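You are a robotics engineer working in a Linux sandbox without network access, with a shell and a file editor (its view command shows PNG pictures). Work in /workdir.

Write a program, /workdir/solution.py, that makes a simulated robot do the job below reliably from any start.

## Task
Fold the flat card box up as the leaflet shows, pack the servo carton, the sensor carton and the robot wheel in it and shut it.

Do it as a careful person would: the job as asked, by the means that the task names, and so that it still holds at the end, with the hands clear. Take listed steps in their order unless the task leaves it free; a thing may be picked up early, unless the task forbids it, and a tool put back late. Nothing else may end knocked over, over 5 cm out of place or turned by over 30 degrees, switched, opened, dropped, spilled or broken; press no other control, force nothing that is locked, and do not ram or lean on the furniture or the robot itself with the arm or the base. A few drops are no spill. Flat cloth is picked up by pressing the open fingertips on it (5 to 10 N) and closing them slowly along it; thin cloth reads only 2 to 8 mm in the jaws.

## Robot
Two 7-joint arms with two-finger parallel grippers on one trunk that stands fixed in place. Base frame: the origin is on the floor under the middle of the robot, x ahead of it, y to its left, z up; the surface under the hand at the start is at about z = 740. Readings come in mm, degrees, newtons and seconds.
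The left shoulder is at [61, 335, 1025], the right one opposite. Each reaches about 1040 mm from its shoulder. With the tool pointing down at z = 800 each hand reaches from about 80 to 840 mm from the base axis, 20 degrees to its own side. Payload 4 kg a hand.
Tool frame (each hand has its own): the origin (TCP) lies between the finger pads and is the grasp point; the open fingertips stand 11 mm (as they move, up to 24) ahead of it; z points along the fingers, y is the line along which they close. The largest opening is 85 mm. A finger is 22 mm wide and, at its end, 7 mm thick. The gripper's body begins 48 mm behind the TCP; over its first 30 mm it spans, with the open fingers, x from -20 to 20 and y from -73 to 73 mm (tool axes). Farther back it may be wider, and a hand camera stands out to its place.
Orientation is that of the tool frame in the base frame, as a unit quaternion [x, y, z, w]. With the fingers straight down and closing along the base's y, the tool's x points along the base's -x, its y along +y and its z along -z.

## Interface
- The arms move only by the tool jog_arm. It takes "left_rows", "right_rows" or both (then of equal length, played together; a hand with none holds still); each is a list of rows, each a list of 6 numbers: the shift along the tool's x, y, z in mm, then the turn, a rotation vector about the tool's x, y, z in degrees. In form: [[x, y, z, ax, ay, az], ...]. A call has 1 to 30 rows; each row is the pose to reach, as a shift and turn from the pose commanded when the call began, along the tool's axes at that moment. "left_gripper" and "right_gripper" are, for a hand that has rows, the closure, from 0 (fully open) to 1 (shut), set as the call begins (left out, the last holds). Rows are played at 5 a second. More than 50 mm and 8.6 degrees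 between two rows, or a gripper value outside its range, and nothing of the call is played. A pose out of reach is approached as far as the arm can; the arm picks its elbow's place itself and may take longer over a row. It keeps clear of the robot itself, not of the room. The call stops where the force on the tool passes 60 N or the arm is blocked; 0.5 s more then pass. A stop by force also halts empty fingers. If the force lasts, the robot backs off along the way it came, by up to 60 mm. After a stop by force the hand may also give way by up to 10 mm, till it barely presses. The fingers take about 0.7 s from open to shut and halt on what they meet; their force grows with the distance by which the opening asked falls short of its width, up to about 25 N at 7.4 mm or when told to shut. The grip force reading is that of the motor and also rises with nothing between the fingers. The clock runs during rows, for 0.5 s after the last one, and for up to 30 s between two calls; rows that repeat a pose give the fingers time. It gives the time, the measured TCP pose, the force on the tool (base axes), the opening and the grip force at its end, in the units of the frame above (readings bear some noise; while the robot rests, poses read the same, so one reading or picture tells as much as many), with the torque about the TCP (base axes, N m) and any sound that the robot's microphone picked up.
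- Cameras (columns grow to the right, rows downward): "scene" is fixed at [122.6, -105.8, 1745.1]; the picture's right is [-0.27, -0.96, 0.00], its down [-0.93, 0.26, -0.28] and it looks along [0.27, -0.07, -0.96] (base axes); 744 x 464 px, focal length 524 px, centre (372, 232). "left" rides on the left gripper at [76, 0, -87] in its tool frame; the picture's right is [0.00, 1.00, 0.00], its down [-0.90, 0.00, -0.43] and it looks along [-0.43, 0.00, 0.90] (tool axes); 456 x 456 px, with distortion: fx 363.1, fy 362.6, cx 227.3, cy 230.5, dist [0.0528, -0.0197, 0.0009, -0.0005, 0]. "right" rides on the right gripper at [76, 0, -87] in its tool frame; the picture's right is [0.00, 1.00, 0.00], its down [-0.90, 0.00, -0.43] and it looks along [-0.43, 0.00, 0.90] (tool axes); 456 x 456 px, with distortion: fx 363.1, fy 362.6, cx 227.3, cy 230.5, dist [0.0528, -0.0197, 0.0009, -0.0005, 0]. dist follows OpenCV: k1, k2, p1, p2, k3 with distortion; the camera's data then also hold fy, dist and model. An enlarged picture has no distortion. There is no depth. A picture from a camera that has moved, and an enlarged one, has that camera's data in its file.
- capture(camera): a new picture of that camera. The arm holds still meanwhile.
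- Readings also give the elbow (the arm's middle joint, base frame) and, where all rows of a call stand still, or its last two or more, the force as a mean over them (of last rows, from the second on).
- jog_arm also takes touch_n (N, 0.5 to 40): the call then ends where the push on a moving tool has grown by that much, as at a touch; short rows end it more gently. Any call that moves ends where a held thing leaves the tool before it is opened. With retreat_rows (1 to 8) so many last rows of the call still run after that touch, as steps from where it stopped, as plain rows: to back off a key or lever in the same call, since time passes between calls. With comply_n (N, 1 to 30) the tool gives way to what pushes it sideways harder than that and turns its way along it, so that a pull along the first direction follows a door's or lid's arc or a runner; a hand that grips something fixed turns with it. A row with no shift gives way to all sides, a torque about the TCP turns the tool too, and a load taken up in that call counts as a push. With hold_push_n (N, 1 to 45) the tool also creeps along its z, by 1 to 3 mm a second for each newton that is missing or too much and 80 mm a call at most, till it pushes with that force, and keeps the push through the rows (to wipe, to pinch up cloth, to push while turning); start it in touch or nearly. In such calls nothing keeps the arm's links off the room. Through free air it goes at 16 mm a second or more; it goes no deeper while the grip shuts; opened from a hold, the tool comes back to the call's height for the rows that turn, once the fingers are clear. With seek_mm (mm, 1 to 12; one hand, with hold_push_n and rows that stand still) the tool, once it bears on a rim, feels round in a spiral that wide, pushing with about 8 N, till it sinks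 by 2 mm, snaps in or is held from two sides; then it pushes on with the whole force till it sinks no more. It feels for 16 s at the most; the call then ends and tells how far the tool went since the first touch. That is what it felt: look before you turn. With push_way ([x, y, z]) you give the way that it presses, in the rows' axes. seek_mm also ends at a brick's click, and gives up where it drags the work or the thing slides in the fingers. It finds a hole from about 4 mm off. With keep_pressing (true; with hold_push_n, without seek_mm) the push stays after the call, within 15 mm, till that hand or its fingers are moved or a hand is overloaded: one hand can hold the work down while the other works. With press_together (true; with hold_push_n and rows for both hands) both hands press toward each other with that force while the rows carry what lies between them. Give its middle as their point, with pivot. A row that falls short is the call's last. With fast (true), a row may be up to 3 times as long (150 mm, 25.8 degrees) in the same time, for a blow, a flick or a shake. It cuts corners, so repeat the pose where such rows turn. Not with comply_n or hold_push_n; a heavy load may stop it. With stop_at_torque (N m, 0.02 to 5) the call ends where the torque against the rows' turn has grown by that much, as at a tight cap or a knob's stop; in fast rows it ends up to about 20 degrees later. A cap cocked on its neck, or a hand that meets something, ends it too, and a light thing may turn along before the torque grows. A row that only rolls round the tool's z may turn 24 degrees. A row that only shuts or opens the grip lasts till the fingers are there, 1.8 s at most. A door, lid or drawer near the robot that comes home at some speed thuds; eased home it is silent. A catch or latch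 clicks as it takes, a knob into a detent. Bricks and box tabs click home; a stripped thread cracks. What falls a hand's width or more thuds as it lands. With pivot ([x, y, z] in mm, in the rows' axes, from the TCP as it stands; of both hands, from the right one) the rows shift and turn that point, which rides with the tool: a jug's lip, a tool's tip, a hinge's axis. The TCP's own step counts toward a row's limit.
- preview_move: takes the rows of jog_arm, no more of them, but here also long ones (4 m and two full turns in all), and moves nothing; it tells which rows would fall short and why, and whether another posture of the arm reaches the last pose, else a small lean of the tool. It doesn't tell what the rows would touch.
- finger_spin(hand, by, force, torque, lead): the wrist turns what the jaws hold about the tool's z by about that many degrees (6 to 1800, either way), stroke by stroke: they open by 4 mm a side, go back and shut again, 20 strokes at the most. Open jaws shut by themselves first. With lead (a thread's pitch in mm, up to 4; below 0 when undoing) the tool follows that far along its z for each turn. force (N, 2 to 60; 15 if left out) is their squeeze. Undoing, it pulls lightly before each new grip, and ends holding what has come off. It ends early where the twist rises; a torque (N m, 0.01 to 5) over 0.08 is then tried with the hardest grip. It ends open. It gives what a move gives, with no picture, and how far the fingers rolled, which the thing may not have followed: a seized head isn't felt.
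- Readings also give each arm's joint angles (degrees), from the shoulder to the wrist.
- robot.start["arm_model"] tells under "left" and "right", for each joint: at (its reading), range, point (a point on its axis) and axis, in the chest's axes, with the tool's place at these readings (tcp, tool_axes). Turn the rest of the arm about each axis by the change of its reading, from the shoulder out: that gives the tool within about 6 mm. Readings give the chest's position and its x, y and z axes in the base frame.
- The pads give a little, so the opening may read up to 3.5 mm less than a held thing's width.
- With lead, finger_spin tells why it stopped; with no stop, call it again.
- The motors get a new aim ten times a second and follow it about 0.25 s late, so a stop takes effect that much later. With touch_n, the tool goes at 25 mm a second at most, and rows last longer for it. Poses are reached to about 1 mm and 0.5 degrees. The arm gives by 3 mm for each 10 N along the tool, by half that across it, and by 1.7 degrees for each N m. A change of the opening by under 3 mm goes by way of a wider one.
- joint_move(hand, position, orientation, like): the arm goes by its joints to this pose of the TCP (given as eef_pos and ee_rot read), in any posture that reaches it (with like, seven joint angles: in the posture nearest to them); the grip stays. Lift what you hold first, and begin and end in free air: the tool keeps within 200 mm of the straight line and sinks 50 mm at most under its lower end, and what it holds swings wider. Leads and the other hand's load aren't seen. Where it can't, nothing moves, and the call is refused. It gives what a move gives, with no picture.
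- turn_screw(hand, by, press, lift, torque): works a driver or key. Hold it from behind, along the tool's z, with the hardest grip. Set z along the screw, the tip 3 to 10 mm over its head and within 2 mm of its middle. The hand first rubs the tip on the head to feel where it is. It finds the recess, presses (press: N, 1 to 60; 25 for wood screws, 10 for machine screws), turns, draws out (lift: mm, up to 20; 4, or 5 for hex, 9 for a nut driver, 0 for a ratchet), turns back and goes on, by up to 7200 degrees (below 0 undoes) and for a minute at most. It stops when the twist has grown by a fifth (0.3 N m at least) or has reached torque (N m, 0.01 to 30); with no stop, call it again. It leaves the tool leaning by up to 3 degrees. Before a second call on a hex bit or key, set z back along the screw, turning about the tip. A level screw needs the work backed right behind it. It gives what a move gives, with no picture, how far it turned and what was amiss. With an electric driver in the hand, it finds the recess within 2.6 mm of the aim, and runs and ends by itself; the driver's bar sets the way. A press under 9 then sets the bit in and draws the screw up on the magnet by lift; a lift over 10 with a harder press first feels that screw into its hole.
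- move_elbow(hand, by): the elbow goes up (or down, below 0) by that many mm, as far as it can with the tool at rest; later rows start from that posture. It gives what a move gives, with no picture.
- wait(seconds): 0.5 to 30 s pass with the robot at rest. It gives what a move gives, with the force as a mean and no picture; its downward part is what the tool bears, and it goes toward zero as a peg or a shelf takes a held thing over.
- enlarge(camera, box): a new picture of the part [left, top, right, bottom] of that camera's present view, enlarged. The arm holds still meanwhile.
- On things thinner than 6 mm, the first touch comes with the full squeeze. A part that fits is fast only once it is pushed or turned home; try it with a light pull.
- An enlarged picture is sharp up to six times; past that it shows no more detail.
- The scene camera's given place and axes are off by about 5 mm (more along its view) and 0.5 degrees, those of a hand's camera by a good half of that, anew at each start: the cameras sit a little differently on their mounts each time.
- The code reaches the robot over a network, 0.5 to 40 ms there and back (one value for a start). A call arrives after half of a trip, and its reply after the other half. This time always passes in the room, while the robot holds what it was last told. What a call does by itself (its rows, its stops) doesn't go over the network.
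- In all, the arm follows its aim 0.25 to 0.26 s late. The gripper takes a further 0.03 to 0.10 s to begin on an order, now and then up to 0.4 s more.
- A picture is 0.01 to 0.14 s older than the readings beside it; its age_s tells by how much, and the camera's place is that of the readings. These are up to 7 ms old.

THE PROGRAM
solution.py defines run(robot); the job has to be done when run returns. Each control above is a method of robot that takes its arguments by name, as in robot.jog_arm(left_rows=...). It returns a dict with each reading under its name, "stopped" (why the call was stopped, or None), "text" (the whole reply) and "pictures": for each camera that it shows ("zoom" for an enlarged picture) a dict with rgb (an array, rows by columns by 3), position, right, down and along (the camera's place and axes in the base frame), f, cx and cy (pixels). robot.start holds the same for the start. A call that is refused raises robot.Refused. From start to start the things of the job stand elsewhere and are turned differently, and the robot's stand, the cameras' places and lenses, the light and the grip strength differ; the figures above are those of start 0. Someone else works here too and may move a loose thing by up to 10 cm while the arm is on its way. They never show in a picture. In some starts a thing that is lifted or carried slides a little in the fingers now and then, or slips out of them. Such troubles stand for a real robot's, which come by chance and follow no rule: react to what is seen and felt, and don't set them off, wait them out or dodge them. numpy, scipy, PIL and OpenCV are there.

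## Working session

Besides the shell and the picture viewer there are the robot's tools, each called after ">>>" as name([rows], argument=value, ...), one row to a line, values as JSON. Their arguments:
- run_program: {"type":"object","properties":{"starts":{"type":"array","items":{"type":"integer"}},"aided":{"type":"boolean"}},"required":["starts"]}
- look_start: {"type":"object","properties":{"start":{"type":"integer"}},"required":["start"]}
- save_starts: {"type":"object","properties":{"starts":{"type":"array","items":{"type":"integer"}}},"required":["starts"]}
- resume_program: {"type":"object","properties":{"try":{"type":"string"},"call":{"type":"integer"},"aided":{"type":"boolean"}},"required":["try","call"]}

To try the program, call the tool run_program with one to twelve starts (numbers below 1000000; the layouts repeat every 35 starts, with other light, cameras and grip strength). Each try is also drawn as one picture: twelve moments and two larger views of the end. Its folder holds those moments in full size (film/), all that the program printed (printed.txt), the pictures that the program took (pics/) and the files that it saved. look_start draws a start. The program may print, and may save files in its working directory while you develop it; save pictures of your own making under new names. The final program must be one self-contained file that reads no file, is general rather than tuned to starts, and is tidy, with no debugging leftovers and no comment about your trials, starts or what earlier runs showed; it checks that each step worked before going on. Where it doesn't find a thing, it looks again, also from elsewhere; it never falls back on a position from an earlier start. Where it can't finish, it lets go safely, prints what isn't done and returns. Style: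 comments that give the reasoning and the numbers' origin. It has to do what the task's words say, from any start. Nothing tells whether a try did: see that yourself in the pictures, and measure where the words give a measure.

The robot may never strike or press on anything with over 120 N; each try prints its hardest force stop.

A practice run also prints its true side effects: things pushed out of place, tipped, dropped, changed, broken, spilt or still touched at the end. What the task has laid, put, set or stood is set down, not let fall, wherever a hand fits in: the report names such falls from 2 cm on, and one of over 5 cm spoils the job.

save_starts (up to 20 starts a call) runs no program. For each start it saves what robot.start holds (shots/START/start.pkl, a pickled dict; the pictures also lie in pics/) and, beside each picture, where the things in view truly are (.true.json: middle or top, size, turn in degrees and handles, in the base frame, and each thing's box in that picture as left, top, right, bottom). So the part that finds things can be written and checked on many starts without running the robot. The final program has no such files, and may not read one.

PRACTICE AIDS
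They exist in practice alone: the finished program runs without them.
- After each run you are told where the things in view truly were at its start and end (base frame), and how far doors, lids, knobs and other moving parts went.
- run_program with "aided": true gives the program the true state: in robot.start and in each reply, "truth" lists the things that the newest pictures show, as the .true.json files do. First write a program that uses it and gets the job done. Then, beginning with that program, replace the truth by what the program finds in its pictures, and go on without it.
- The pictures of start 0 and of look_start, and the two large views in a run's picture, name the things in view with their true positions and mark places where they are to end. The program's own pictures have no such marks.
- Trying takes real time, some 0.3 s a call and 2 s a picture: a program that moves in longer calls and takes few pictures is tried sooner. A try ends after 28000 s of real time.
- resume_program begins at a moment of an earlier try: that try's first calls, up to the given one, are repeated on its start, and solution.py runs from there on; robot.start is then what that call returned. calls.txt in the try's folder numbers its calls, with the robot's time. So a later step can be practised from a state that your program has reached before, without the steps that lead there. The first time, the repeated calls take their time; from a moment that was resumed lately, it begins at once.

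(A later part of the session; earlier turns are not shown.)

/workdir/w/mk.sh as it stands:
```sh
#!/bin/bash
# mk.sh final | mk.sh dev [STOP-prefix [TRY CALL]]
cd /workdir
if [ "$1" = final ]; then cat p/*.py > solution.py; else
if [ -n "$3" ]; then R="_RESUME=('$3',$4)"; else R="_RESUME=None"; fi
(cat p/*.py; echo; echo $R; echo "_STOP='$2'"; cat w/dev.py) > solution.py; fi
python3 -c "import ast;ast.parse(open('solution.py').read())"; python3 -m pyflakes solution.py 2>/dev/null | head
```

```bash
cd /workdir && cat p/i_run.py && sed -n 1,60p p/h_fold.py
```

```text
# ---------------------------------------------------------------- the job

GOES = 5  # at each step


def persist(what, step):
    """Try a step until it works; gives False if it never does."""
    for _ in range(GOES):
        try:
            step()
            return True
        except Snag as snag:
            print(f"Trying to {what}: {snag}.")
    return False


class Job:
    """The steps in their order, and what has to be put right between them."""

    def __init__(self, arms):
        self.scene = Scene(arms)
        self.carrier, self.folder = Carrier(self.scene), Folder(self.scene)
        self.work_place = None

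    def arrange(self, goal, margin):
        """Slide the box to the goal, and set aside each part that is within margin of its way."""
        scene, table = self.scene, self.scene.table
        for _ in range(18):  # a half turn takes five slides, and each part may have to move
            pose = scene.box.pose
            swept = table.swept(pose, goal)
            name = table.next_in_the_way(scene.parts, swept, margin)
            if name:
                self.carrier.park(name, swept)
            elif gap(pose, goal) > 8:
                self.folder.slide(*table.slide_step(pose, goal))
            else:
                return
        raise Snag("the box does not come to its place")

    def place_blank(self):
        self.work_place = self.scene.table.choose_work_place(self.scene.box.pose, self.scene.parts)
        self.arrange(self.work_place, 12)
        self.folder.calibrate()

    def make_room(self):
        """Put right what someone has moved. The box can be slid only while floor and lid lie flat."""
        box = self.scene.box
        if gap(box.pose, self.work_place) > 25 and not box.raised().keys() & {"floor", "lid"}:
            self.arrange(self.work_place, 12)
        else:
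            self.arrange(box.pose, 2)

    def fold(self, step):
        try:
            self.make_room()
        except Snag as snag:  # the step may work all the same
            print(f"Trying to make room: {snag}.")
        step()

    def pack(self):
        """Pack the parts one by one, looking at the box and at all of them in between."""
        for _ in range(3 * len(PARTS)):
            self.folder.inspect()
            if not self.carrier.unpacked():
                for name in PARTS.keys() - self.scene.in_sight:
                    self.carrier.approach(name)
            if not self.carrier.unpacked():
                return
            self.carrier.pack(self.carrier.unpacked()[0])
        raise Snag("the parts do not stay in the box")

    def steps(self):
        folder = self.folder
        leaflet = [("fold the sides up", folder.fold_sides),
                   ("fold the ears in", folder.fold_ears),
                   ("square the sides", folder.square_sides),
                   ("roll the front wall over", folder.roll_front),
                   ("lock the inner wall", folder.lock_front),
                   ("raise the back wall", folder.raise_back),
                   ("fold the wings in", folder.fold_wings),
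                   ("fold the flap in", folder.fold_flap)]
        return [("find the blank and the parts", self.scene.survey),
                ("place the blank", self.place_blank),
                *[(what, partial(self.fold, step)) for what, step in leaflet],
                ("set the tray on its floor", folder.lower_tray),
                ("pack the parts", self.pack),
                ("shut the lid", folder.shut_lid)]


def run(robot):
    arms = Arms(robot)
    steps = Job(arms).steps()
    while steps and persist(*steps[0]):
        steps.pop(0)
    persist("take the hands away", partial(arms.lift, HOVER))
    print("Not done: " + "; ".join(what for what, _ in steps) + "." if steps else "The box is folded, packed and shut.")
# ---------------------------------------------------------------- folding

NEAR, FAR, FRONT, BACK = vec(1, 0), vec(-1, 0), vec(0, -1), vec(0, 1)
HOME = {"left": (0, -100), "right": (0, 230)}  # each camera sees its half of the box from here
ON_CARD = 2.2       # what a fingertip pressed on the card reads
TABLE_FRICTION = 0.35  # of the card, measured by dragging it
HOLD_FORCE = 35.0   # with that friction it bears the push of a prying finger
# A crease yields to 4.3 N at the panel's edge; a finger's friction of 0.57 needs 8 N for that.
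PRY_FORCE = 12.0
SLIDE_FORCE = 12.0  # a dragging fingertip meets peaks of about three times this, and the arm stops at 60 N
JAM_FORCE = 30.0    # no crease takes more than 21 N


class Folder:
    """Both hands' work on the box. Places are in the box frame."""

    def __init__(self, scene):
        self.scene, self.arms = scene, scene.arms
        self.seen = True  # whether the box has been looked at since it was last touched

    @property
    def box(self):
        return self.scene.box

    # ---- ways to move

    def tip(self, x, y, z, camera, lean=0.0, edge=0, load=(0, 0, 0), aside=(0, 0)):
        """The shut fingertip at a place, the camera on one side, the hand leaning to that side.

        edge +1 steers the tip's edge on the camera's side and -1 the other one, not its middle.
        aside is a further lean, by (x, y) degrees.
        """
        axes = self.box.axes
        return Spot(self.box.origin + axes @ (x, y, z), axes @ pointing_down(camera, camera * lean + aside),
                    vec(edge * TIP_HALF, 0, TIP), axes @ load)

    def lead(self, name, *spots, most=JAM_FORCE, **options):
        """Lead one hand through spots; at the end it may feel at most this much beyond their load."""
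        self.arms.move(**options, **{name: spots})
        if np.linalg.norm(self.arms[name].force) - np.linalg.norm(spots[-1].load) > most:
            raise Snag(f"the card has jammed against the {name} hand")

    def stand_by(self, left=FRONT, right=BACK):
        self.arms.hover(left=self.tip(*HOME["left"], LOOK_HEIGHT - TIP, left),
                        right=self.tip(*HOME["right"], LOOK_HEIGHT - TIP, right))

    @contextmanager
    def pinned(self, name, x, y, camera, lean=0.0, z=ON_CARD, force=HOLD_FORCE, aside=(0, 0)):
        """Hold the card down with one hand. It loads and unloads in place, so as not to drag it."""
        def at(height, load=0.0):
            along_finger = np.tan(np.radians(camera * lean + aside)) * (height - z)
            return self.tip(*((x, y) + along_finger), height, camera, lean, int(lean > 0), (0, 0, load), aside)

        self.lead(name, at(z + 12))
        try:
            self.lead(name, at(z), at(z, force), speed=35, dwell=0.4)
            if self.arms[name].force[2] < 0.6 * force:
                raise Snag(f"the {name} hand does not bear on the card")
            yield
        finally:
```

```bash
cd /workdir && python3 - <<'E'
import sys
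sys.path.insert(0,'w'); from sub import sub
sub('i', "for _ in range(18):  # a half turn takes five slides, and each part may have to move", "for _ in range(18):  # a half turn takes up to seven slides, and each part may have to move")
E
w/mk.sh final; cp solution.py w/final_v3.py; awk 'length>120' solution.py | wc -l; wc -l solution.py; diff w/final_v2.py w/final_v3.py
```

```text
0
1657 solution.py
1152c1152
< SLIDE_FORCE = 18.0
---
> SLIDE_FORCE = 12.0  # a dragging fingertip meets peaks of about three times this, and the arm stops at 60 N
1589c1589
<         for _ in range(18):  # a half turn takes five slides, and each part may have to move
---
>         for _ in range(18):  # a half turn takes up to seven slides, and each part may have to move
```

>>> run_program(starts=[10505,10521,10523,10532,10520,10533,10509,10513,10500,10502,10515,10527])

```text
start 10505: the program ran to its end; ended at 926 s after 502 calls; force stops 0; side effects: none; picture: runs/063_start10505/film.png
truly, at the start (base frame, mm): flat card box middle [447.0, -262.0, 742.0], turned -14.0 degrees; servo carton middle [321.0, 111.0, 752.0], turned 34.0 degrees; flat card box inside top [448.0, -261.0, 743.0], turned -14.0 degrees; sensor carton middle [409.0, 95.0, 750.0], turned 11.0 degrees; robot wheel middle [548.0, 188.0, 750.0], turned 25.0 degrees; flat card box lid flap middle [520.0, 39.0, 741.0], turned to -0.0 degrees (shut 90.0, open 0.0); flat card box right front ear middle [537.0, -395.0, 742.0], turned to -0.0 degrees (shut 90.0, open 0.0); flat card box right side middle [562.0, -290.0, 742.0], turned to -0.0 degrees (shut 90.0, open 0.0); flat card box front wall middle [422.0, -368.0, 742.0], turned to 0.0 degrees (shut 90.0, open 0.0); flat card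 box wall top middle [415.0, -397.0, 742.0], turned to -0.0 degrees (shut 90.0, open 0.0); flat card box inner wall middle [408.0, -425.0, 742.0], turned to 0.0 degrees (shut 90.0, open 0.0); flat card box lid middle [497.0, -57.0, 741.0], turned to 0.1 degrees (shut 90.0, open 0.0); flat card box left lid wing middle [393.0, -29.0, 741.0], turned to -0.0 degrees (shut 90.0, open 0.0); flat card box right back ear middle [587.0, -185.0, 742.0], turned to -0.0 degrees (shut 90.0, open 0.0); flat card box right lid wing middle [602.0, -79.0, 741.0], turned to -0.0 degrees (shut 90.0, open 0.0); flat card box back wall middle [473.0, -157.0, 742.0], turned to -0.1 degrees (shut 90.0, open 0.0)
truly, at the end (base frame, mm): flat card box wall top middle [405.0, 92.0, 794.0], turned to 91.9 degrees (shut 90.0, open 0.0); flat card box lid flap middle [405.0, 84.0, 770.0], turned to 86.7 degrees (shut 90.0, open 0.0); flat card box front wall middle [405.0, 96.0, 768.0], turned to 89.5 degrees (shut 90.0, open 0.0); flat card box lid middle [406.0, 7.0, 793.0], turned to 93.1 degrees (shut 90.0, open 0.0); flat card box inner wall middle [405.0, 88.0, 768.0], turned to 87.4 degrees (shut 90.0, open 0.0); flat card box left lid wing middle [491.0, 11.0, 773.0], turned to 95.8 degrees (shut 90.0, open 0.0); flat card box right lid wing middle [321.0, 9.0, 773.0], turned to 95.9 degrees (shut 90.0, open 0.0); flat card box right side middle [315.0, 12.0, 768.0], turned to 90.7 degrees (shut 90.0, open 0.0); flat card box left side middle [498.0, 15.0, 768.0], turned to 89.6 degrees (shut 90.0, open 0.0); flat card box back wall middle [407.0, -69.0, 768.0], turned to 87.7 degrees (shut 90.0, open 0.0); box leaflet middle [744.0, -102.0, 873.0], turned -92.0 degrees
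truly, parts that move: flat card box lid flap turns from 90 (shut) to 0 (open) degrees: -0 at the start, -0 to 121.5 on the way, 86.7 at the end; flat card box right front ear turns from 90 (shut) to 0 (open) degrees: -0 at the start, -72.4 to 162.3 on the way, 89.6 at the end; flat card box right side turns from 90 (shut) to 0 (open) degrees: -0 at the start, -0 to 159.1 on the way, 90.7 at the end; flat card box front wall turns from 90 (shut) to 0 (open) degrees: 0 at the start, -0.1 to 90.5 on the way, 89.5 at the end; flat card box wall top turns from 90 (shut) to 0 (open) degrees: -0 at the start, -0.2 to 98.3 on the way, 91.9 at the end; flat card box inner wall turns from 90 (shut) to 0 (open) degrees: 0 at the start, 0 to 109.7 on the way, 87.4 at the end; flat card box lid turns from 90 (shut) to 0 (open) degrees: 0.1 at the start, -0.4 to 93.1 on the way, 93.1 at the end; flat card box left lid wing turns from 90 (shut) to 0 (open) degrees: -0 at the start, -0.1 to 165.3 on the way, 95.8 at the end
The box is folded, packed and shut.

start 10521: the program ran to its end; ended at 837 s after 425 calls; force stops 0; side effects: none; picture: runs/063_start10521/film.png
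truly, at the start (base frame, mm): flat card box middle [338.0, -14.0, 741.0], turned -170.0 degrees; servo carton middle [277.0, 245.0, 752.0], turned 92.0 degrees; flat card box inside top [338.0, -16.0, 743.0], turned -170.0 degrees; sensor carton middle [542.0, -19.0, 750.0], turned -9.0 degrees; robot wheel middle [503.0, 182.0, 750.0], turned -135.0 degrees; flat card box left front ear middle [434.0, 113.0, 741.0], turned to -0.0 degrees (shut 90.0, open 0.0); flat card box left back ear middle [474.0, -99.0, 741.0], turned to 0.0 degrees (shut 90.0, open 0.0); flat card box left side middle [454.0, 7.0, 741.0], turned to 0.0 degrees (shut 90.0, open 0.0); flat card box back wall middle [358.0, -121.0, 741.0], turned to -0.0 degrees (shut 90.0, open 0.0); flat card box inner wall middle [308.0, 150.0, 741.0], turned to -0.0 degrees (shut 90.0, open 0.0); flat card box left lid wing middle [483.0, -206.0, 741.0], turned to 0.0 degrees (shut 90.0, open 0.0); flat card box wall top middle [313.0, 121.0, 741.0], turned to -0.0 degrees (shut 90.0, open 0.0); box leaflet middle [722.0, -146.0, 873.0], turned -93.0 degrees; flat card box lid middle [376.0, -222.0, 741.0], turned to 0.0 degrees (shut 90.0, open 0.0); flat card box front wall middle [318.0, 92.0, 741.0], turned to -0.0 degrees (shut 90.0, open 0.0); flat card box right back ear middle [241.0, -142.0, 741.0], turned to 0.0 degrees (shut 90.0, open 0.0)
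truly, at the end (base frame, mm): flat card box wall top middle [390.0, 91.0, 794.0], turned to 92.2 degrees (shut 90.0, open 0.0); flat card box lid flap middle [390.0, 83.0, 771.0], turned to 87.1 degrees (shut 90.0, open 0.0); flat card box lid middle [391.0, 6.0, 794.0], turned to 92.7 degrees (shut 90.0, open 0.0); flat card box front wall middle [390.0, 95.0, 768.0], turned to 89.5 degrees (shut 90.0, open 0.0); flat card box inner wall middle [390.0, 88.0, 768.0], turned to 87.1 degrees (shut 90.0, open 0.0); flat card box left lid wing middle [476.0, 10.0, 774.0], turned to 96.0 degrees (shut 90.0, open 0.0); flat card box right lid wing middle [306.0, 8.0, 774.0], turned to 95.6 degrees (shut 90.0, open 0.0); flat card box right side middle [300.0, 11.0, 768.0], turned to 90.7 degrees (shut 90.0, open 0.0); flat card box left side middle [483.0, 14.0, 768.0], turned to 89.5 degrees (shut 90.0, open 0.0); flat card box back wall middle [392.0, -70.0, 768.0], turned to 87.7 degrees (shut 90.0, open 0.0); box leaflet middle [722.0, -146.0, 873.0], turned -93.0 degrees
truly, parts that move: flat card box left front ear turns from 90 (shut) to 0 (open) degrees: -0 at the start, -65.7 to 163.7 on the way, 89.6 at the end; flat card box left back ear turns from 90 (shut) to 0 (open) degrees: 0 at the start, -65.7 to 164.9 on the way, 89.6 at the end; flat card box left side turns from 90 (shut) to 0 (open) degrees: 0 at the start, 0 to 157.2 on the way, 89.5 at the end; flat card box back wall turns from 90 (shut) to 0 (open) degrees: -0 at the start, -1.1 to 91.3 on the way, 87.7 at the end; flat card box inner wall turns from 90 (shut) to 0 (open) degrees: -0 at the start, -0 to 109.1 on the way, 87.1 at the end; flat card box left lid wing turns from 90 (shut) to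 0 (open) degrees: 0 at the start, 0 to 165.9 on the way, 96 at the end; flat card box wall top turns from 90 (shut) to 0 (open) degrees: -0 at the start, -0.1 to 98.4 on the way, 92.2 at the end; flat card box lid turns from 90 (shut) to 0 (open) degrees: 0 at the start, -0.4 to 92.7 on the way, 92.7 at the end
Trying to place the blank: the fingers missed the sensor carton.
The box is folded, packed and shut.

start 10523: the program ran to its end; ended at 950 s after 509 calls; force stops 0; side effects: none; picture: runs/063_start10523/film.png
truly, at the start (base frame, mm): flat card box middle [512.0, -260.0, 742.0], turned 13.0 degrees; servo carton middle [363.0, 131.0, 752.0], turned 152.0 degrees; flat card box inside top [512.0, -258.0, 743.0], turned 13.0 degrees; sensor carton middle [725.0, 58.0, 750.0], turned 124.0 degrees; robot wheel middle [538.0, 114.0, 750.0], turned -119.0 degrees; flat card box left side middle [397.0, -286.0, 742.0], turned to -0.0 degrees (shut 90.0, open 0.0); flat card box lid flap middle [444.0, 42.0, 741.0], turned to -0.0 degrees (shut 90.0, open 0.0); flat card box left front ear middle [421.0, -391.0, 742.0], turned to -0.0 degrees (shut 90.0, open 0.0); flat card box front wall middle [536.0, -366.0, 742.0], turned to 0.0 degrees (shut 90.0, open 0.0); flat card box wall top middle [543.0, -395.0, 742.0], turned to -0.0 degrees (shut 90.0, open 0.0); flat card box left back ear middle [374.0, -181.0, 742.0], turned to -0.0 degrees (shut 90.0, open 0.0); flat card box back wall middle [489.0, -154.0, 742.0], turned to -0.1 degrees (shut 90.0, open 0.0); flat card box inner wall middle [549.0, -424.0, 742.0], turned to 0.0 degrees (shut 90.0, open 0.0); flat card box right lid wing middle [570.0, -27.0, 741.0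], turned to -0.0 degrees (shut 90.0, open 0.0); flat card box right side middle [628.0, -234.0, 742.0], turned to -0.0 degrees (shut 90.0, open 0.0); flat card box right front ear middle [651.0, -339.0, 742.0], turned to -0.0 degrees (shut 90.0, open 0.0)
truly, at the end (base frame, mm): flat card box middle [399.0, -12.0, 741.0], turned 179.0 degrees; flat card box wall top middle [401.0, 67.0, 794.0], turned to 91.3 degrees (shut 90.0, open 0.0); flat card box front wall middle [401.0, 70.0, 768.0], turned to 89.5 degrees (shut 90.0, open 0.0); flat card box inner wall middle [401.0, 63.0, 768.0], turned to 87.9 degrees (shut 90.0, open 0.0); flat card box lid middle [399.0, -18.0, 791.0], turned to 93.8 degrees (shut 90.0, open 0.0); flat card box lid flap middle [401.0, 59.0, 766.0], turned to 86.1 degrees (shut 90.0, open 0.0); flat card box left lid wing middle [484.0, -17.0, 771.0], turned to 96.2 degrees (shut 90.0, open 0.0); flat card box right lid wing middle [315.0, -14.0, 771.0], turned to 96.6 degrees (shut 90.0, open 0.0); flat card box left side middle [491.0, -13.0, 768.0], turned to 89.6 degrees (shut 90.0, open 0.0); flat card box right side middle [308.0, -10.0, 768.0], turned to 90.7 degrees (shut 90.0, open 0.0); flat card box back wall middle [398.0, -94.0, 768.0], turned to 88.6 degrees (shut 90.0, open 0.0); box leaflet middle [766.0, -228.0, 873.0], turned -82.0 degrees
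truly, parts that move: flat card box left side turns from 90 (shut) to 0 (open) degrees: -0 at the start, -0 to 157.8 on the way, 89.6 at the end; flat card box lid flap turns from 90 (shut) to 0 (open) degrees: -0 at the start, -0 to 119.8 on the way, 86.1 at the end; flat card box left front ear turns from 90 (shut) to 0 (open) degrees: -0 at the start, -68.1 to 163.8 on the way, 89.6 at the end; flat card box front wall turns from 90 (shut) to 0 (open) degrees: 0 at the start, -0.1 to 90.5 on the way, 89.5 at the end; flat card box wall top turns from 90 (shut) to 0 (open) degrees: -0 at the start, -0.2 to 98.5 on the way, 91.3 at the end; flat card box left back ear turns from 90 (shut) to 0 (open) degrees: -0 at the start, -68 to 163.7 on the way, 89.5 at the end; flat card box back wall turns from 90 (shut) to 0 (open) degrees: -0.1 at the start, -1.1 to 91.2 on the way, 88.6 at the end; flat card box inner wall turns from 90 (shut) to 0 (open) degrees: 0 at the start, 0 to 109.1 on the way, 87.9 at the end
The box is folded, packed and shut.

start 10532: the program ran to its end; ended at 863 s after 452 calls; force stops 0; side effects: none; picture: runs/063_start10532/film.png
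truly, at the start (base frame, mm): flat card box middle [464.0, -193.0, 741.0], turned 174.0 degrees; servo carton middle [520.0, 184.0, 752.0], turned 17.0 degrees; flat card box inside top [464.0, -195.0, 743.0], turned 174.0 degrees; sensor carton middle [364.0, 196.0, 750.0], turned -18.0 degrees; robot wheel middle [468.0, 83.0, 750.0], turned -80.0 degrees; flat card box back wall middle [454.0, -301.0, 741.0], turned to -0.0 degrees (shut 90.0, open 0.0); flat card box left side middle [582.0, -204.0, 741.0], turned to 0.0 degrees (shut 90.0, open 0.0); flat card box left back ear middle [571.0, -312.0, 741.0], turned to 0.0 degrees (shut 90.0, open 0.0); flat card box right side middle [347.0, -182.0, 741.0], turned to 0.0 degrees (shut 90.0, open 0.0); flat card box front wall middle [475.0, -85.0, 741.0], turned to -0.0 degrees (shut 90.0, open 0.0); flat card box right back ear middle [337.0, -289.0, 741.0], turned to 0.0 degrees (shut 90.0, open 0.0); flat card box lid middle [444.0, -403.0, 741.0], turned to 0.0 degrees (shut 90.0, open 0.0); flat card box left front ear middle [592.0, -97.0, 741.0], turned to -0.0 degrees (shut 90.0, open 0.0); flat card box wall top middle [478.0, -56.0, 741.0], turned to -0.0 degrees (shut 90.0, open 0.0); flat card box left lid wing middle [551.0, -417.0, 741.0], turned to 0.0 degrees (shut 90.0, open 0.0); flat card box right front ear middle [357.0, -75.0, 741.0], turned to -0.0 degrees (shut 90.0, open 0.0)
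truly, at the end (base frame, mm): flat card box middle [415.0, 8.0, 741.0], turned 179.0 degrees; flat card box wall top middle [416.0, 87.0, 794.0], turned to 94.3 degrees (shut 90.0, open 0.0); flat card box front wall middle [416.0, 90.0, 768.0], turned to 89.5 degrees (shut 90.0, open 0.0); flat card box lid flap middle [416.0, 78.0, 769.0], turned to 86.3 degrees (shut 90.0, open 0.0); flat card box lid middle [415.0, 1.0, 793.0], turned to 93.5 degrees (shut 90.0, open 0.0); flat card box inner wall middle [416.0, 83.0, 768.0], turned to 84.9 degrees (shut 90.0, open 0.0); flat card box right lid wing middle [330.0, 6.0, 772.0], turned to 96.2 degrees (shut 90.0, open 0.0); flat card box left lid wing middle [500.0, 2.0, 772.0], turned to 95.9 degrees (shut 90.0, open 0.0); flat card box right side middle [324.0, 10.0, 768.0], turned to 90.6 degrees (shut 90.0, open 0.0); flat card box left side middle [506.0, 6.0, 768.0], turned to 89.8 degrees (shut 90.0, open 0.0); flat card box back wall middle [413.0, -74.0, 768.0], turned to 87.7 degrees (shut 90.0, open 0.0); box leaflet middle [746.0, -85.0, 873.0], turned -94.0 degrees
truly, parts that move: flat card box back wall turns from 90 (shut) to 0 (open) degrees: -0 at the start, -0.9 to 91.3 on the way, 87.7 at the end; flat card box left side turns from 90 (shut) to 0 (open) degrees: 0 at the start, 0 to 156.9 on the way, 89.8 at the end; flat card box left back ear turns from 90 (shut) to 0 (open) degrees: 0 at the start, -64.7 to 164.8 on the way, 89.5 at the end; flat card box right side turns from 90 (shut) to 0 (open) degrees: 0 at the start, 0 to 159.3 on the way, 90.6 at the end; flat card box front wall turns from 90 (shut) to 0 (open) degrees: -0 at the start, -0.1 to 90.5 on the way, 89.5 at the end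; flat card box right back ear turns from 90 (shut) to 0 (open) degrees: 0 at the start, -72.8 to 163.9 on the way, 89.5 at the end; flat card box lid turns from 90 (shut) to 0 (open) degrees: 0 at the start, -0.4 to 93.5 on the way, 93.5 at the end; flat card box left front ear turns from 90 (shut) to 0 (open) degrees: -0 at the start, -64.8 to 163 on the way, 89.6 at the end
Trying to pack the parts: stopped in row 10 (left hand): the held thing left the tool; the commanded pose is now the measured one.
The box is folded, packed and shut.

start 10520: the program ran to its end; ended at 858 s after 456 calls; force stops 0; side effects: none; picture: runs/063_start10520/film.png
truly, at the start (base frame, mm): flat card box middle [444.0, -343.0, 742.0], turned -175.0 degrees; servo carton middle [529.0, 71.0, 752.0], turned -19.0 degrees; flat card box inside top [444.0, -345.0, 743.0], turned -175.0 degrees; sensor carton middle [361.0, 85.0, 750.0], turned 120.0 degrees; robot wheel middle [423.0, -4.0, 750.0], turned 89.0 degrees; flat card box back wall middle [453.0, -451.0, 742.0], turned to -0.1 degrees (shut 90.0, open 0.0); flat card box left back ear middle [570.0, -441.0, 742.0], turned to -0.0 degrees (shut 90.0, open 0.0); flat card box left side middle [561.0, -333.0, 742.0], turned to -0.0 degrees (shut 90.0, open 0.0); flat card box lid middle [462.0, -554.0, 741.0], turned to 0.1 degrees (shut 90.0, open 0.0); flat card box left lid wing middle [569.0, -548.0, 741.0], turned to -0.0 degrees (shut 90.0, open 0.0); flat card box right back ear middle [335.0, -461.0, 742.0], turned to -0.0 degrees (shut 90.0, open 0.0); flat card box right side middle [326.0, -354.0, 742.0], turned to -0.0 degrees (shut 90.0, open 0.0); flat card box right lid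 wing middle [355.0, -566.0, 741.0], turned to -0.0 degrees (shut 90.0, open 0.0); flat card box front wall middle [434.0, -236.0, 742.0], turned to 0.0 degrees (shut 90.0, open 0.0); flat card box left front ear middle [552.0, -226.0, 742.0], turned to -0.0 degrees (shut 90.0, open 0.0); flat card box lid flap middle [470.0, -652.0, 741.0], turned to -0.0 degrees (shut 90.0, open 0.0)
truly, at the end (base frame, mm): flat card box wall top middle [408.0, 81.0, 795.0], turned to 89.3 degrees (shut 90.0, open 0.0); flat card box lid flap middle [408.0, 73.0, 771.0], turned to 86.9 degrees (shut 90.0, open 0.0); flat card box front wall middle [408.0, 84.0, 768.0], turned to 89.5 degrees (shut 90.0, open 0.0); flat card box inner wall middle [408.0, 77.0, 768.0], turned to 90.0 degrees (shut 90.0, open 0.0); flat card box lid middle [408.0, -5.0, 794.0], turned to 92.9 degrees (shut 90.0, open 0.0); flat card box right lid wing middle [323.0, -2.0, 773.0], turned to 95.6 degrees (shut 90.0, open 0.0); flat card box left lid wing middle [493.0, -1.0, 773.0], turned to 95.6 degrees (shut 90.0, open 0.0); flat card box right side middle [317.0, 2.0, 768.0], turned to 90.8 degrees (shut 90.0, open 0.0); flat card box left side middle [500.0, 3.0, 768.0], turned to 89.5 degrees (shut 90.0, open 0.0); flat card box back wall middle [409.0, -80.0, 768.0], turned to 87.7 degrees (shut 90.0, open 0.0); box leaflet middle [768.0, -292.0, 873.0], turned -85.0 degrees
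truly, parts that move: flat card box back wall turns from 90 (shut) to 0 (open) degrees: -0.1 at the start, -0.7 to 91.1 on the way, 87.7 at the end; flat card box left back ear turns from 90 (shut) to 0 (open) degrees: -0 at the start, -64.3 to 165.4 on the way, 89.5 at the end; flat card box left side turns from 90 (shut) to 0 (open) degrees: -0 at the start, -0 to 156.7 on the way, 89.5 at the end; flat card box lid turns from 90 (shut) to 0 (open) degrees: 0.1 at the start, -0.4 to 92.9 on the way, 92.9 at the end; flat card box left lid wing turns from 90 (shut) to 0 (open) degrees: -0 at the start, -0 to 165 on the way, 95.6 at the end; flat card box right back ear turns from 90 (shut) to 0 (open) degrees: -0 at the start, -72.7 to 164.2 on the way, 89.5 at the end; flat card box right side turns from 90 (shut) to 0 (open) degrees: -0 at the start, -0 to 159.3 on the way, 90.8 at the end; flat card box right lid wing turns from 90 (shut) to 0 (open) degrees: -0 at the start, -0.1 to 165.5 on the way, 95.6 at the end
Trying to place the blank: the fingers missed the robot wheel.
The box is folded, packed and shut.

start 10533: the program ran to its end; ended at 819 s after 415 calls; force stops 0; side effects: none; picture: runs/063_start10533/film.png
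truly, at the start (base frame, mm): flat card box middle [579.0, -106.0, 741.0], turned -122.0 degrees; flat card box inside top [580.0, -107.0, 743.0], turned -122.0 degrees; sensor carton middle [517.0, 64.0, 753.0], turned -95.0 degrees; robot wheel middle [620.0, 176.0, 750.0], turned -18.0 degrees; flat card box right side middle [517.0, -206.0, 741.0], turned to -0.0 degrees (shut 90.0, open 0.0); flat card box right front ear middle [425.0, -150.0, 741.0], turned to -0.0 degrees (shut 90.0, open 0.0); flat card box right back ear middle [608.0, -263.0, 741.0], turned to 0.0 degrees (shut 90.0, open 0.0); flat card box left front ear middle [549.0, 51.0, 741.0], turned to -0.0 degrees (shut 90.0, open 0.0); flat card box front wall middle [487.0, -49.0, 741.0], turned to -0.0 degrees (shut 90.0, open 0.0); flat card box back wall middle [671.0, -163.0, 741.0], turned to -0.0 degrees (shut 90.0, open 0.0); flat card box wall top middle [461.0, -33.0, 741.0], turned to 0.0 degrees (shut 90.0, open 0.0); flat card box inner wall middle [436.0, -18.0, 741.0], turned to 0.0 degrees (shut 90.0, open 0.0); flat card box left side middle [641.0, -5.0, 741.0], turned to -0.0 degrees (shut 90.0, open 0.0); flat card box right lid wing middle [705.0, -310.0, 741.0], turned to 0.0 degrees (shut 90.0, open 0.0); flat card box lid middle [759.0, -217.0, 741.0], turned to 0.0 degrees (shut 90.0, open 0.0); flat card box left back ear middle [732.0, -62.0, 741.0], turned to 0.0 degrees (shut 90.0, open 0.0)
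truly, at the end (base frame, mm): flat card box middle [465.0, 15.0, 741.0], turned -166.0 degrees; flat card box wall top middle [446.0, 91.0, 795.0], turned to 89.9 degrees (shut 90.0, open 0.0); flat card box lid flap middle [448.0, 83.0, 770.0], turned to 86.7 degrees (shut 90.0, open 0.0); flat card box front wall middle [446.0, 94.0, 768.0], turned to 89.5 degrees (shut 90.0, open 0.0); flat card box lid middle [467.0, 8.0, 793.0], turned to 93.1 degrees (shut 90.0, open 0.0); flat card box inner wall middle [447.0, 87.0, 768.0], turned to 89.3 degrees (shut 90.0, open 0.0); flat card box right lid wing middle [383.0, -9.0, 773.0], turned to 96.0 degrees (shut 90.0, open 0.0); flat card box left lid wing middle [548.0, 31.0, 773.0], turned to 95.8 degrees (shut 90.0, open 0.0); flat card box right side middle [376.0, -7.0, 768.0], turned to 90.5 degrees (shut 90.0, open 0.0); flat card box left side middle [554.0, 36.0, 768.0], turned to 89.5 degrees (shut 90.0, open 0.0); flat card box back wall middle [484.0, -66.0, 768.0], turned to 87.7 degrees (shut 90.0, open 0.0)
truly, parts that move: flat card box right side turns from 90 (shut) to 0 (open) degrees: -0 at the start, -0.1 to 158.2 on the way, 90.5 at the end; flat card box right front ear turns from 90 (shut) to 0 (open) degrees: -0 at the start, -69.3 to 162.6 on the way, 89.6 at the end; flat card box right back ear turns from 90 (shut) to 0 (open) degrees: 0 at the start, -69.2 to 162.8 on the way, 89.5 at the end; flat card box left front ear turns from 90 (shut) to 0 (open) degrees: -0 at the start, -63.1 to 162.5 on the way, 89.6 at the end; flat card box front wall turns from 90 (shut) to 0 (open) degrees: -0 at the start, -0.1 to 90.5 on the way, 89.5 at the end; flat card box back wall turns from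 90 (shut) to 0 (open) degrees: -0 at the start, -0.9 to 91 on the way, 87.7 at the end; flat card box wall top turns from 90 (shut) to 0 (open) degrees: 0 at the start, 0 to 98 on the way, 89.9 at the end; flat card box inner wall turns from 90 (shut) to 0 (open) degrees: 0 at the start, 0 to 108.6 on the way, 89.3 at the end
The box is folded, packed and shut.

start 10509: the program ran to its end; ended at 846 s after 428 calls; force stops 0; side effects: none; picture: runs/063_start10509/film.png
truly, at the start (base frame, mm): flat card box middle [516.0, -115.0, 742.0], turned 140.0 degrees; servo carton middle [552.0, 131.0, 752.0], turned -9.0 degrees; flat card box inside top [515.0, -116.0, 743.0], turned 140.0 degrees; sensor carton middle [690.0, 95.0, 750.0], turned 177.0 degrees; robot wheel middle [421.0, 105.0, 750.0], turned -21.0 degrees; flat card box right front ear middle [494.0, 43.0, 742.0], turned to -0.0 degrees (shut 90.0, open 0.0); flat card box back wall middle [447.0, -198.0, 742.0], turned to -0.1 degrees (shut 90.0, open 0.0); flat card box right back ear middle [357.0, -123.0, 742.0], turned to -0.0 degrees (shut 90.0, open 0.0); flat card box lid middle [382.0, -278.0, 741.0], turned to 0.1 degrees (shut 90.0, open 0.0); flat card box right lid wing middle [297.0, -212.0, 741.0], turned to 0.0 degrees (shut 90.0, open 0.0); flat card box right side middle [425.0, -40.0, 742.0], turned to -0.0 degrees (shut 90.0, open 0.0); flat card box left back ear middle [539.0, -273.0, 742.0], turned to -0.0 degrees (shut 90.0, open 0.0); flat card box inner wall middle [623.0, 14.0, 742.0], turned to 0.0 degrees (shut 90.0, open 0.0); flat card box left lid wing middle [463.0, -349.0, 741.0], turned to -0.0 degrees (shut 90.0, open 0.0);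 flat card box wall top middle [604.0, -8.0, 742.0], turned to -0.0 degrees (shut 90.0, open 0.0); flat card box left side middle [607.0, -190.0, 742.0], turned to -0.0 degrees (shut 90.0, open 0.0)
truly, at the end (base frame, mm): flat card box middle [446.0, -13.0, 741.0], turned 179.0 degrees; flat card box wall top middle [448.0, 65.0, 795.0], turned to 90.1 degrees (shut 90.0, open 0.0); flat card box lid flap middle [448.0, 57.0, 769.0], turned to 86.4 degrees (shut 90.0, open 0.0); flat card box front wall middle [448.0, 68.0, 768.0], turned to 89.5 degrees (shut 90.0, open 0.0); flat card box inner wall middle [448.0, 61.0, 768.0], turned to 89.1 degrees (shut 90.0, open 0.0); flat card box lid middle [446.0, -20.0, 793.0], turned to 93.4 degrees (shut 90.0, open 0.0); flat card box right lid wing middle [361.0, -16.0, 773.0], turned to 95.1 degrees (shut 90.0, open 0.0); flat card box left lid wing middle [532.0, -19.0, 773.0], turned to 94.9 degrees (shut 90.0, open 0.0); flat card box right side middle [355.0, -12.0, 768.0], turned to 90.7 degrees (shut 90.0, open 0.0); flat card box left side middle [538.0, -15.0, 768.0], turned to 89.7 degrees (shut 90.0, open 0.0); flat card box back wall middle [445.0, -96.0, 768.0], turned to 87.7 degrees (shut 90.0, open 0.0)
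truly, parts that move: flat card box right front ear turns from 90 (shut) to 0 (open) degrees: -0 at the start, -73.2 to 162.2 on the way, 89.6 at the end; flat card box back wall turns from 90 (shut) to 0 (open) degrees: -0.1 at the start, -1.1 to 91.2 on the way, 87.7 at the end; flat card box right back ear turns from 90 (shut) to 0 (open) degrees: -0 at the start, -73.1 to 163.1 on the way, 89.5 at the end; flat card box lid turns from 90 (shut) to 0 (open) degrees: 0.1 at the start, -0.5 to 93.4 on the way, 93.4 at the end; flat card box right lid wing turns from 90 (shut) to 0 (open) degrees: 0 at the start, 0 to 164.3 on the way, 95.1 at the end; flat card box right side turns from 90 (shut) to 0 (open) degrees: -0 at the start, -0 to 159.4 on the way, 90.7 at the end; flat card box left back ear turns from 90 (shut) to 0 (open) degrees: -0 at the start, -68.4 to 165.2 on the way, 89.5 at the end; flat card box inner wall turns from 90 (shut) to 0 (open) degrees: 0 at the start, 0 to 108.7 on the way, 89.1 at the end
The box is folded, packed and shut.

start 10513: the program ran to its end; ended at 846 s after 429 calls; force stops 0; side effects: none; picture: runs/063_start10513/film.png
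truly, at the start (base frame, mm): flat card box middle [454.0, -193.0, 741.0], turned 159.0 degrees; servo carton middle [411.0, 142.0, 752.0], turned 23.0 degrees; flat card box inside top [453.0, -195.0, 743.0], turned 159.0 degrees; sensor carton middle [520.0, 80.0, 750.0], turned 150.0 degrees; robot wheel middle [635.0, 13.0, 750.0], turned -75.0 degrees; flat card box left back ear middle [527.0, -335.0, 741.0], turned to 0.0 degrees (shut 90.0, open 0.0); flat card box left lid wing middle [479.0, -432.0, 741.0], turned to 0.0 degrees (shut 90.0, open 0.0); flat card box back wall middle [416.0, -294.0, 741.0], turned to -0.0 degrees (shut 90.0, open 0.0); flat card box left side middle [565.0, -235.0, 741.0], turned to 0.0 degrees (shut 90.0, open 0.0); flat card box inner wall middle [513.0, -36.0, 741.0], turned to -0.0 degrees (shut 90.0, open 0.0); flat card box lid middle [380.0, -391.0, 741.0], turned to -0.0 degrees (shut 90.0, open 0.0); flat card box wall top middle [503.0, -64.0, 741.0], turned to -0.0 degrees (shut 90.0, open 0.0); flat card box front wall middle [492.0, -92.0, 741.0], turned to -0.0 degrees (shut 90.0, open 0.0); flat card box lid flap middle [345.0, -483.0, 741.0], turned to 0.0 degrees (shut 90.0, open 0.0); flat card box right front ear middle [381.0, -51.0, 741.0], turned to -0.0 degrees (shut 90.0, open 0.0); flat card box right back ear middle [306.0, -252.0, 741.0], turned to 0.0 degrees (shut 90.0, open 0.0)
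truly, at the end (base frame, mm): flat card box middle [399.0, 12.0, 741.0], turned 180.0 degrees; flat card box wall top middle [399.0, 90.0, 795.0], turned to 87.8 degrees (shut 90.0, open 0.0); flat card box lid flap middle [399.0, 82.0, 771.0], turned to 86.9 degrees (shut 90.0, open 0.0); flat card box front wall middle [399.0, 94.0, 768.0], turned to 89.5 degrees (shut 90.0, open 0.0); flat card box inner wall middle [399.0, 87.0, 769.0], turned to 91.4 degrees (shut 90.0, open 0.0); flat card box lid middle [399.0, 5.0, 794.0], turned to 92.9 degrees (shut 90.0, open 0.0); flat card box left lid wing middle [483.0, 7.0, 773.0], turned to 96.4 degrees (shut 90.0, open 0.0); flat card box right lid wing middle [314.0, 8.0, 773.0], turned to 96.7 degrees (shut 90.0, open 0.0); flat card box left side middle [490.0, 11.0, 768.0], turned to 89.5 degrees (shut 90.0, open 0.0); flat card box right side middle [307.0, 12.0, 768.0], turned to 90.6 degrees (shut 90.0, open 0.0); flat card box back wall middle [398.0, -71.0, 768.0], turned to 87.7 degrees (shut 90.0, open 0.0)
truly, parts that move: flat card box left back ear turns from 90 (shut) to 0 (open) degrees: 0 at the start, -66.9 to 165.6 on the way, 89.5 at the end; flat card box left lid wing turns from 90 (shut) to 0 (open) degrees: 0 at the start, 0 to 166.5 on the way, 96.4 at the end; flat card box back wall turns from 90 (shut) to 0 (open) degrees: -0 at the start, -1 to 91.3 on the way, 87.7 at the end; flat card box left side turns from 90 (shut) to 0 (open) degrees: 0 at the start, 0 to 157.5 on the way, 89.5 at the end; flat card box inner wall turns from 90 (shut) to 0 (open) degrees: -0 at the start, -0.1 to 109.3 on the way, 91.4 at the end; flat card box lid turns from 90 (shut) to 0 (open) degrees: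 -0 at the start, -0.4 to 92.9 on the way, 92.9 at the end; flat card box wall top turns from 90 (shut) to 0 (open) degrees: -0 at the start, -0.3 to 98.3 on the way, 87.8 at the end; flat card box front wall turns from 90 (shut) to 0 (open) degrees: -0 at the start, -0.1 to 90.5 on the way, 89.5 at the end
The box is folded, packed and shut.

start 10500: the program ran to its end; ended at 852 s after 462 calls; force stops 0; side effects: none; picture: runs/063_start10500/film.png
truly, at the start (base frame, mm): flat card box middle [427.0, -271.0, 742.0], turned 162.0 degrees; servo carton middle [392.0, 93.0, 752.0], turned -72.0 degrees; flat card box inside top [427.0, -273.0, 743.0], turned 162.0 degrees; sensor carton middle [289.0, -40.0, 750.0], turned -175.0 degrees; robot wheel middle [425.0, -12.0, 750.0], turned 21.0 degrees; flat card box back wall middle [394.0, -374.0, 742.0], turned to -0.1 degrees (shut 90.0, open 0.0); flat card box left side middle [539.0, -308.0, 742.0], turned to -0.0 degrees (shut 90.0, open 0.0); flat card box left back ear middle [506.0, -410.0, 742.0], turned to -0.0 degrees (shut 90.0, open 0.0); flat card box right side middle [315.0, -235.0, 742.0], turned to -0.0 degrees (shut 90.0, open 0.0); flat card box front wall middle [461.0, -168.0, 742.0], turned to 0.0 degrees (shut 90.0, open 0.0); flat card box right back ear middle [282.0, -337.0, 742.0], turned to -0.0 degrees (shut 90.0, open 0.0); flat card box lid middle [362.0, -472.0, 741.0], turned to 0.1 degrees (shut 90.0, open 0.0); flat card box left front ear middle [573.0, -206.0, 742.0], turned to -0.0 degrees (shut 90.0, open 0.0); flat card box wall top middle [470.0, -140.0, 742.0], turned to -0.0 degrees (shut 90.0, open 0.0); flat card box left lid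 wing middle [463.0, -509.0, 741.0], turned to -0.0 degrees (shut 90.0, open 0.0); flat card box right front ear middle [348.0, -133.0, 742.0], turned to -0.0 degrees (shut 90.0, open 0.0)
truly, at the end (base frame, mm): flat card box wall top middle [400.0, 67.0, 795.0], turned to 88.8 degrees (shut 90.0, open 0.0); flat card box front wall middle [400.0, 70.0, 768.0], turned to 89.5 degrees (shut 90.0, open 0.0); flat card box inner wall middle [400.0, 63.0, 769.0], turned to 90.4 degrees (shut 90.0, open 0.0); flat card box lid middle [400.0, -17.0, 791.0], turned to 92.9 degrees (shut 90.0, open 0.0); flat card box right lid wing middle [315.0, -15.0, 771.0], turned to 95.6 degrees (shut 90.0, open 0.0); flat card box left lid wing middle [484.0, -15.0, 771.0], turned to 96.0 degrees (shut 90.0, open 0.0); flat card box right side middle [308.0, -12.0, 768.0], turned to 90.7 degrees (shut 90.0, open 0.0); flat card box left side middle [491.0, -12.0, 768.0], turned to 89.5 degrees (shut 90.0, open 0.0); flat card box back wall middle [400.0, -94.0, 768.0], turned to 89.5 degrees (shut 90.0, open 0.0); box leaflet middle [738.0, -201.0, 873.0], turned -91.0 degrees
truly, parts that move: flat card box back wall turns from 90 (shut) to 0 (open) degrees: -0.1 at the start, -0.7 to 91.2 on the way, 89.5 at the end; flat card box left side turns from 90 (shut) to 0 (open) degrees: -0 at the start, -0 to 157.6 on the way, 89.5 at the end; flat card box left back ear turns from 90 (shut) to 0 (open) degrees: -0 at the start, -67.1 to 162.7 on the way, 89.6 at the end; flat card box right side turns from 90 (shut) to 0 (open) degrees: -0 at the start, -0 to 159.4 on the way, 90.7 at the end; flat card box front wall turns from 90 (shut) to 0 (open) degrees: 0 at the start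, -0.3 to 90.5 on the way, 89.5 at the end; flat card box right back ear turns from 90 (shut) to 0 (open) degrees: -0 at the start, -73.1 to 165.4 on the way, 90 at the end; flat card box lid turns from 90 (shut) to 0 (open) degrees: 0.1 at the start, -0.4 to 92.9 on the way, 92.9 at the end; flat card box left front ear turns from 90 (shut) to 0 (open) degrees: -0 at the start, -67.2 to 163 on the way, 89.6 at the end
Trying to pack the parts: stopped in row 8 (left hand): the held thing left the tool; the commanded pose is now the measured one.
The box is folded, packed and shut.

start 10502: the program ran to its end; ended at 813 s after 428 calls; force stops 0; side effects: none; picture: runs/063_start10502/film.png
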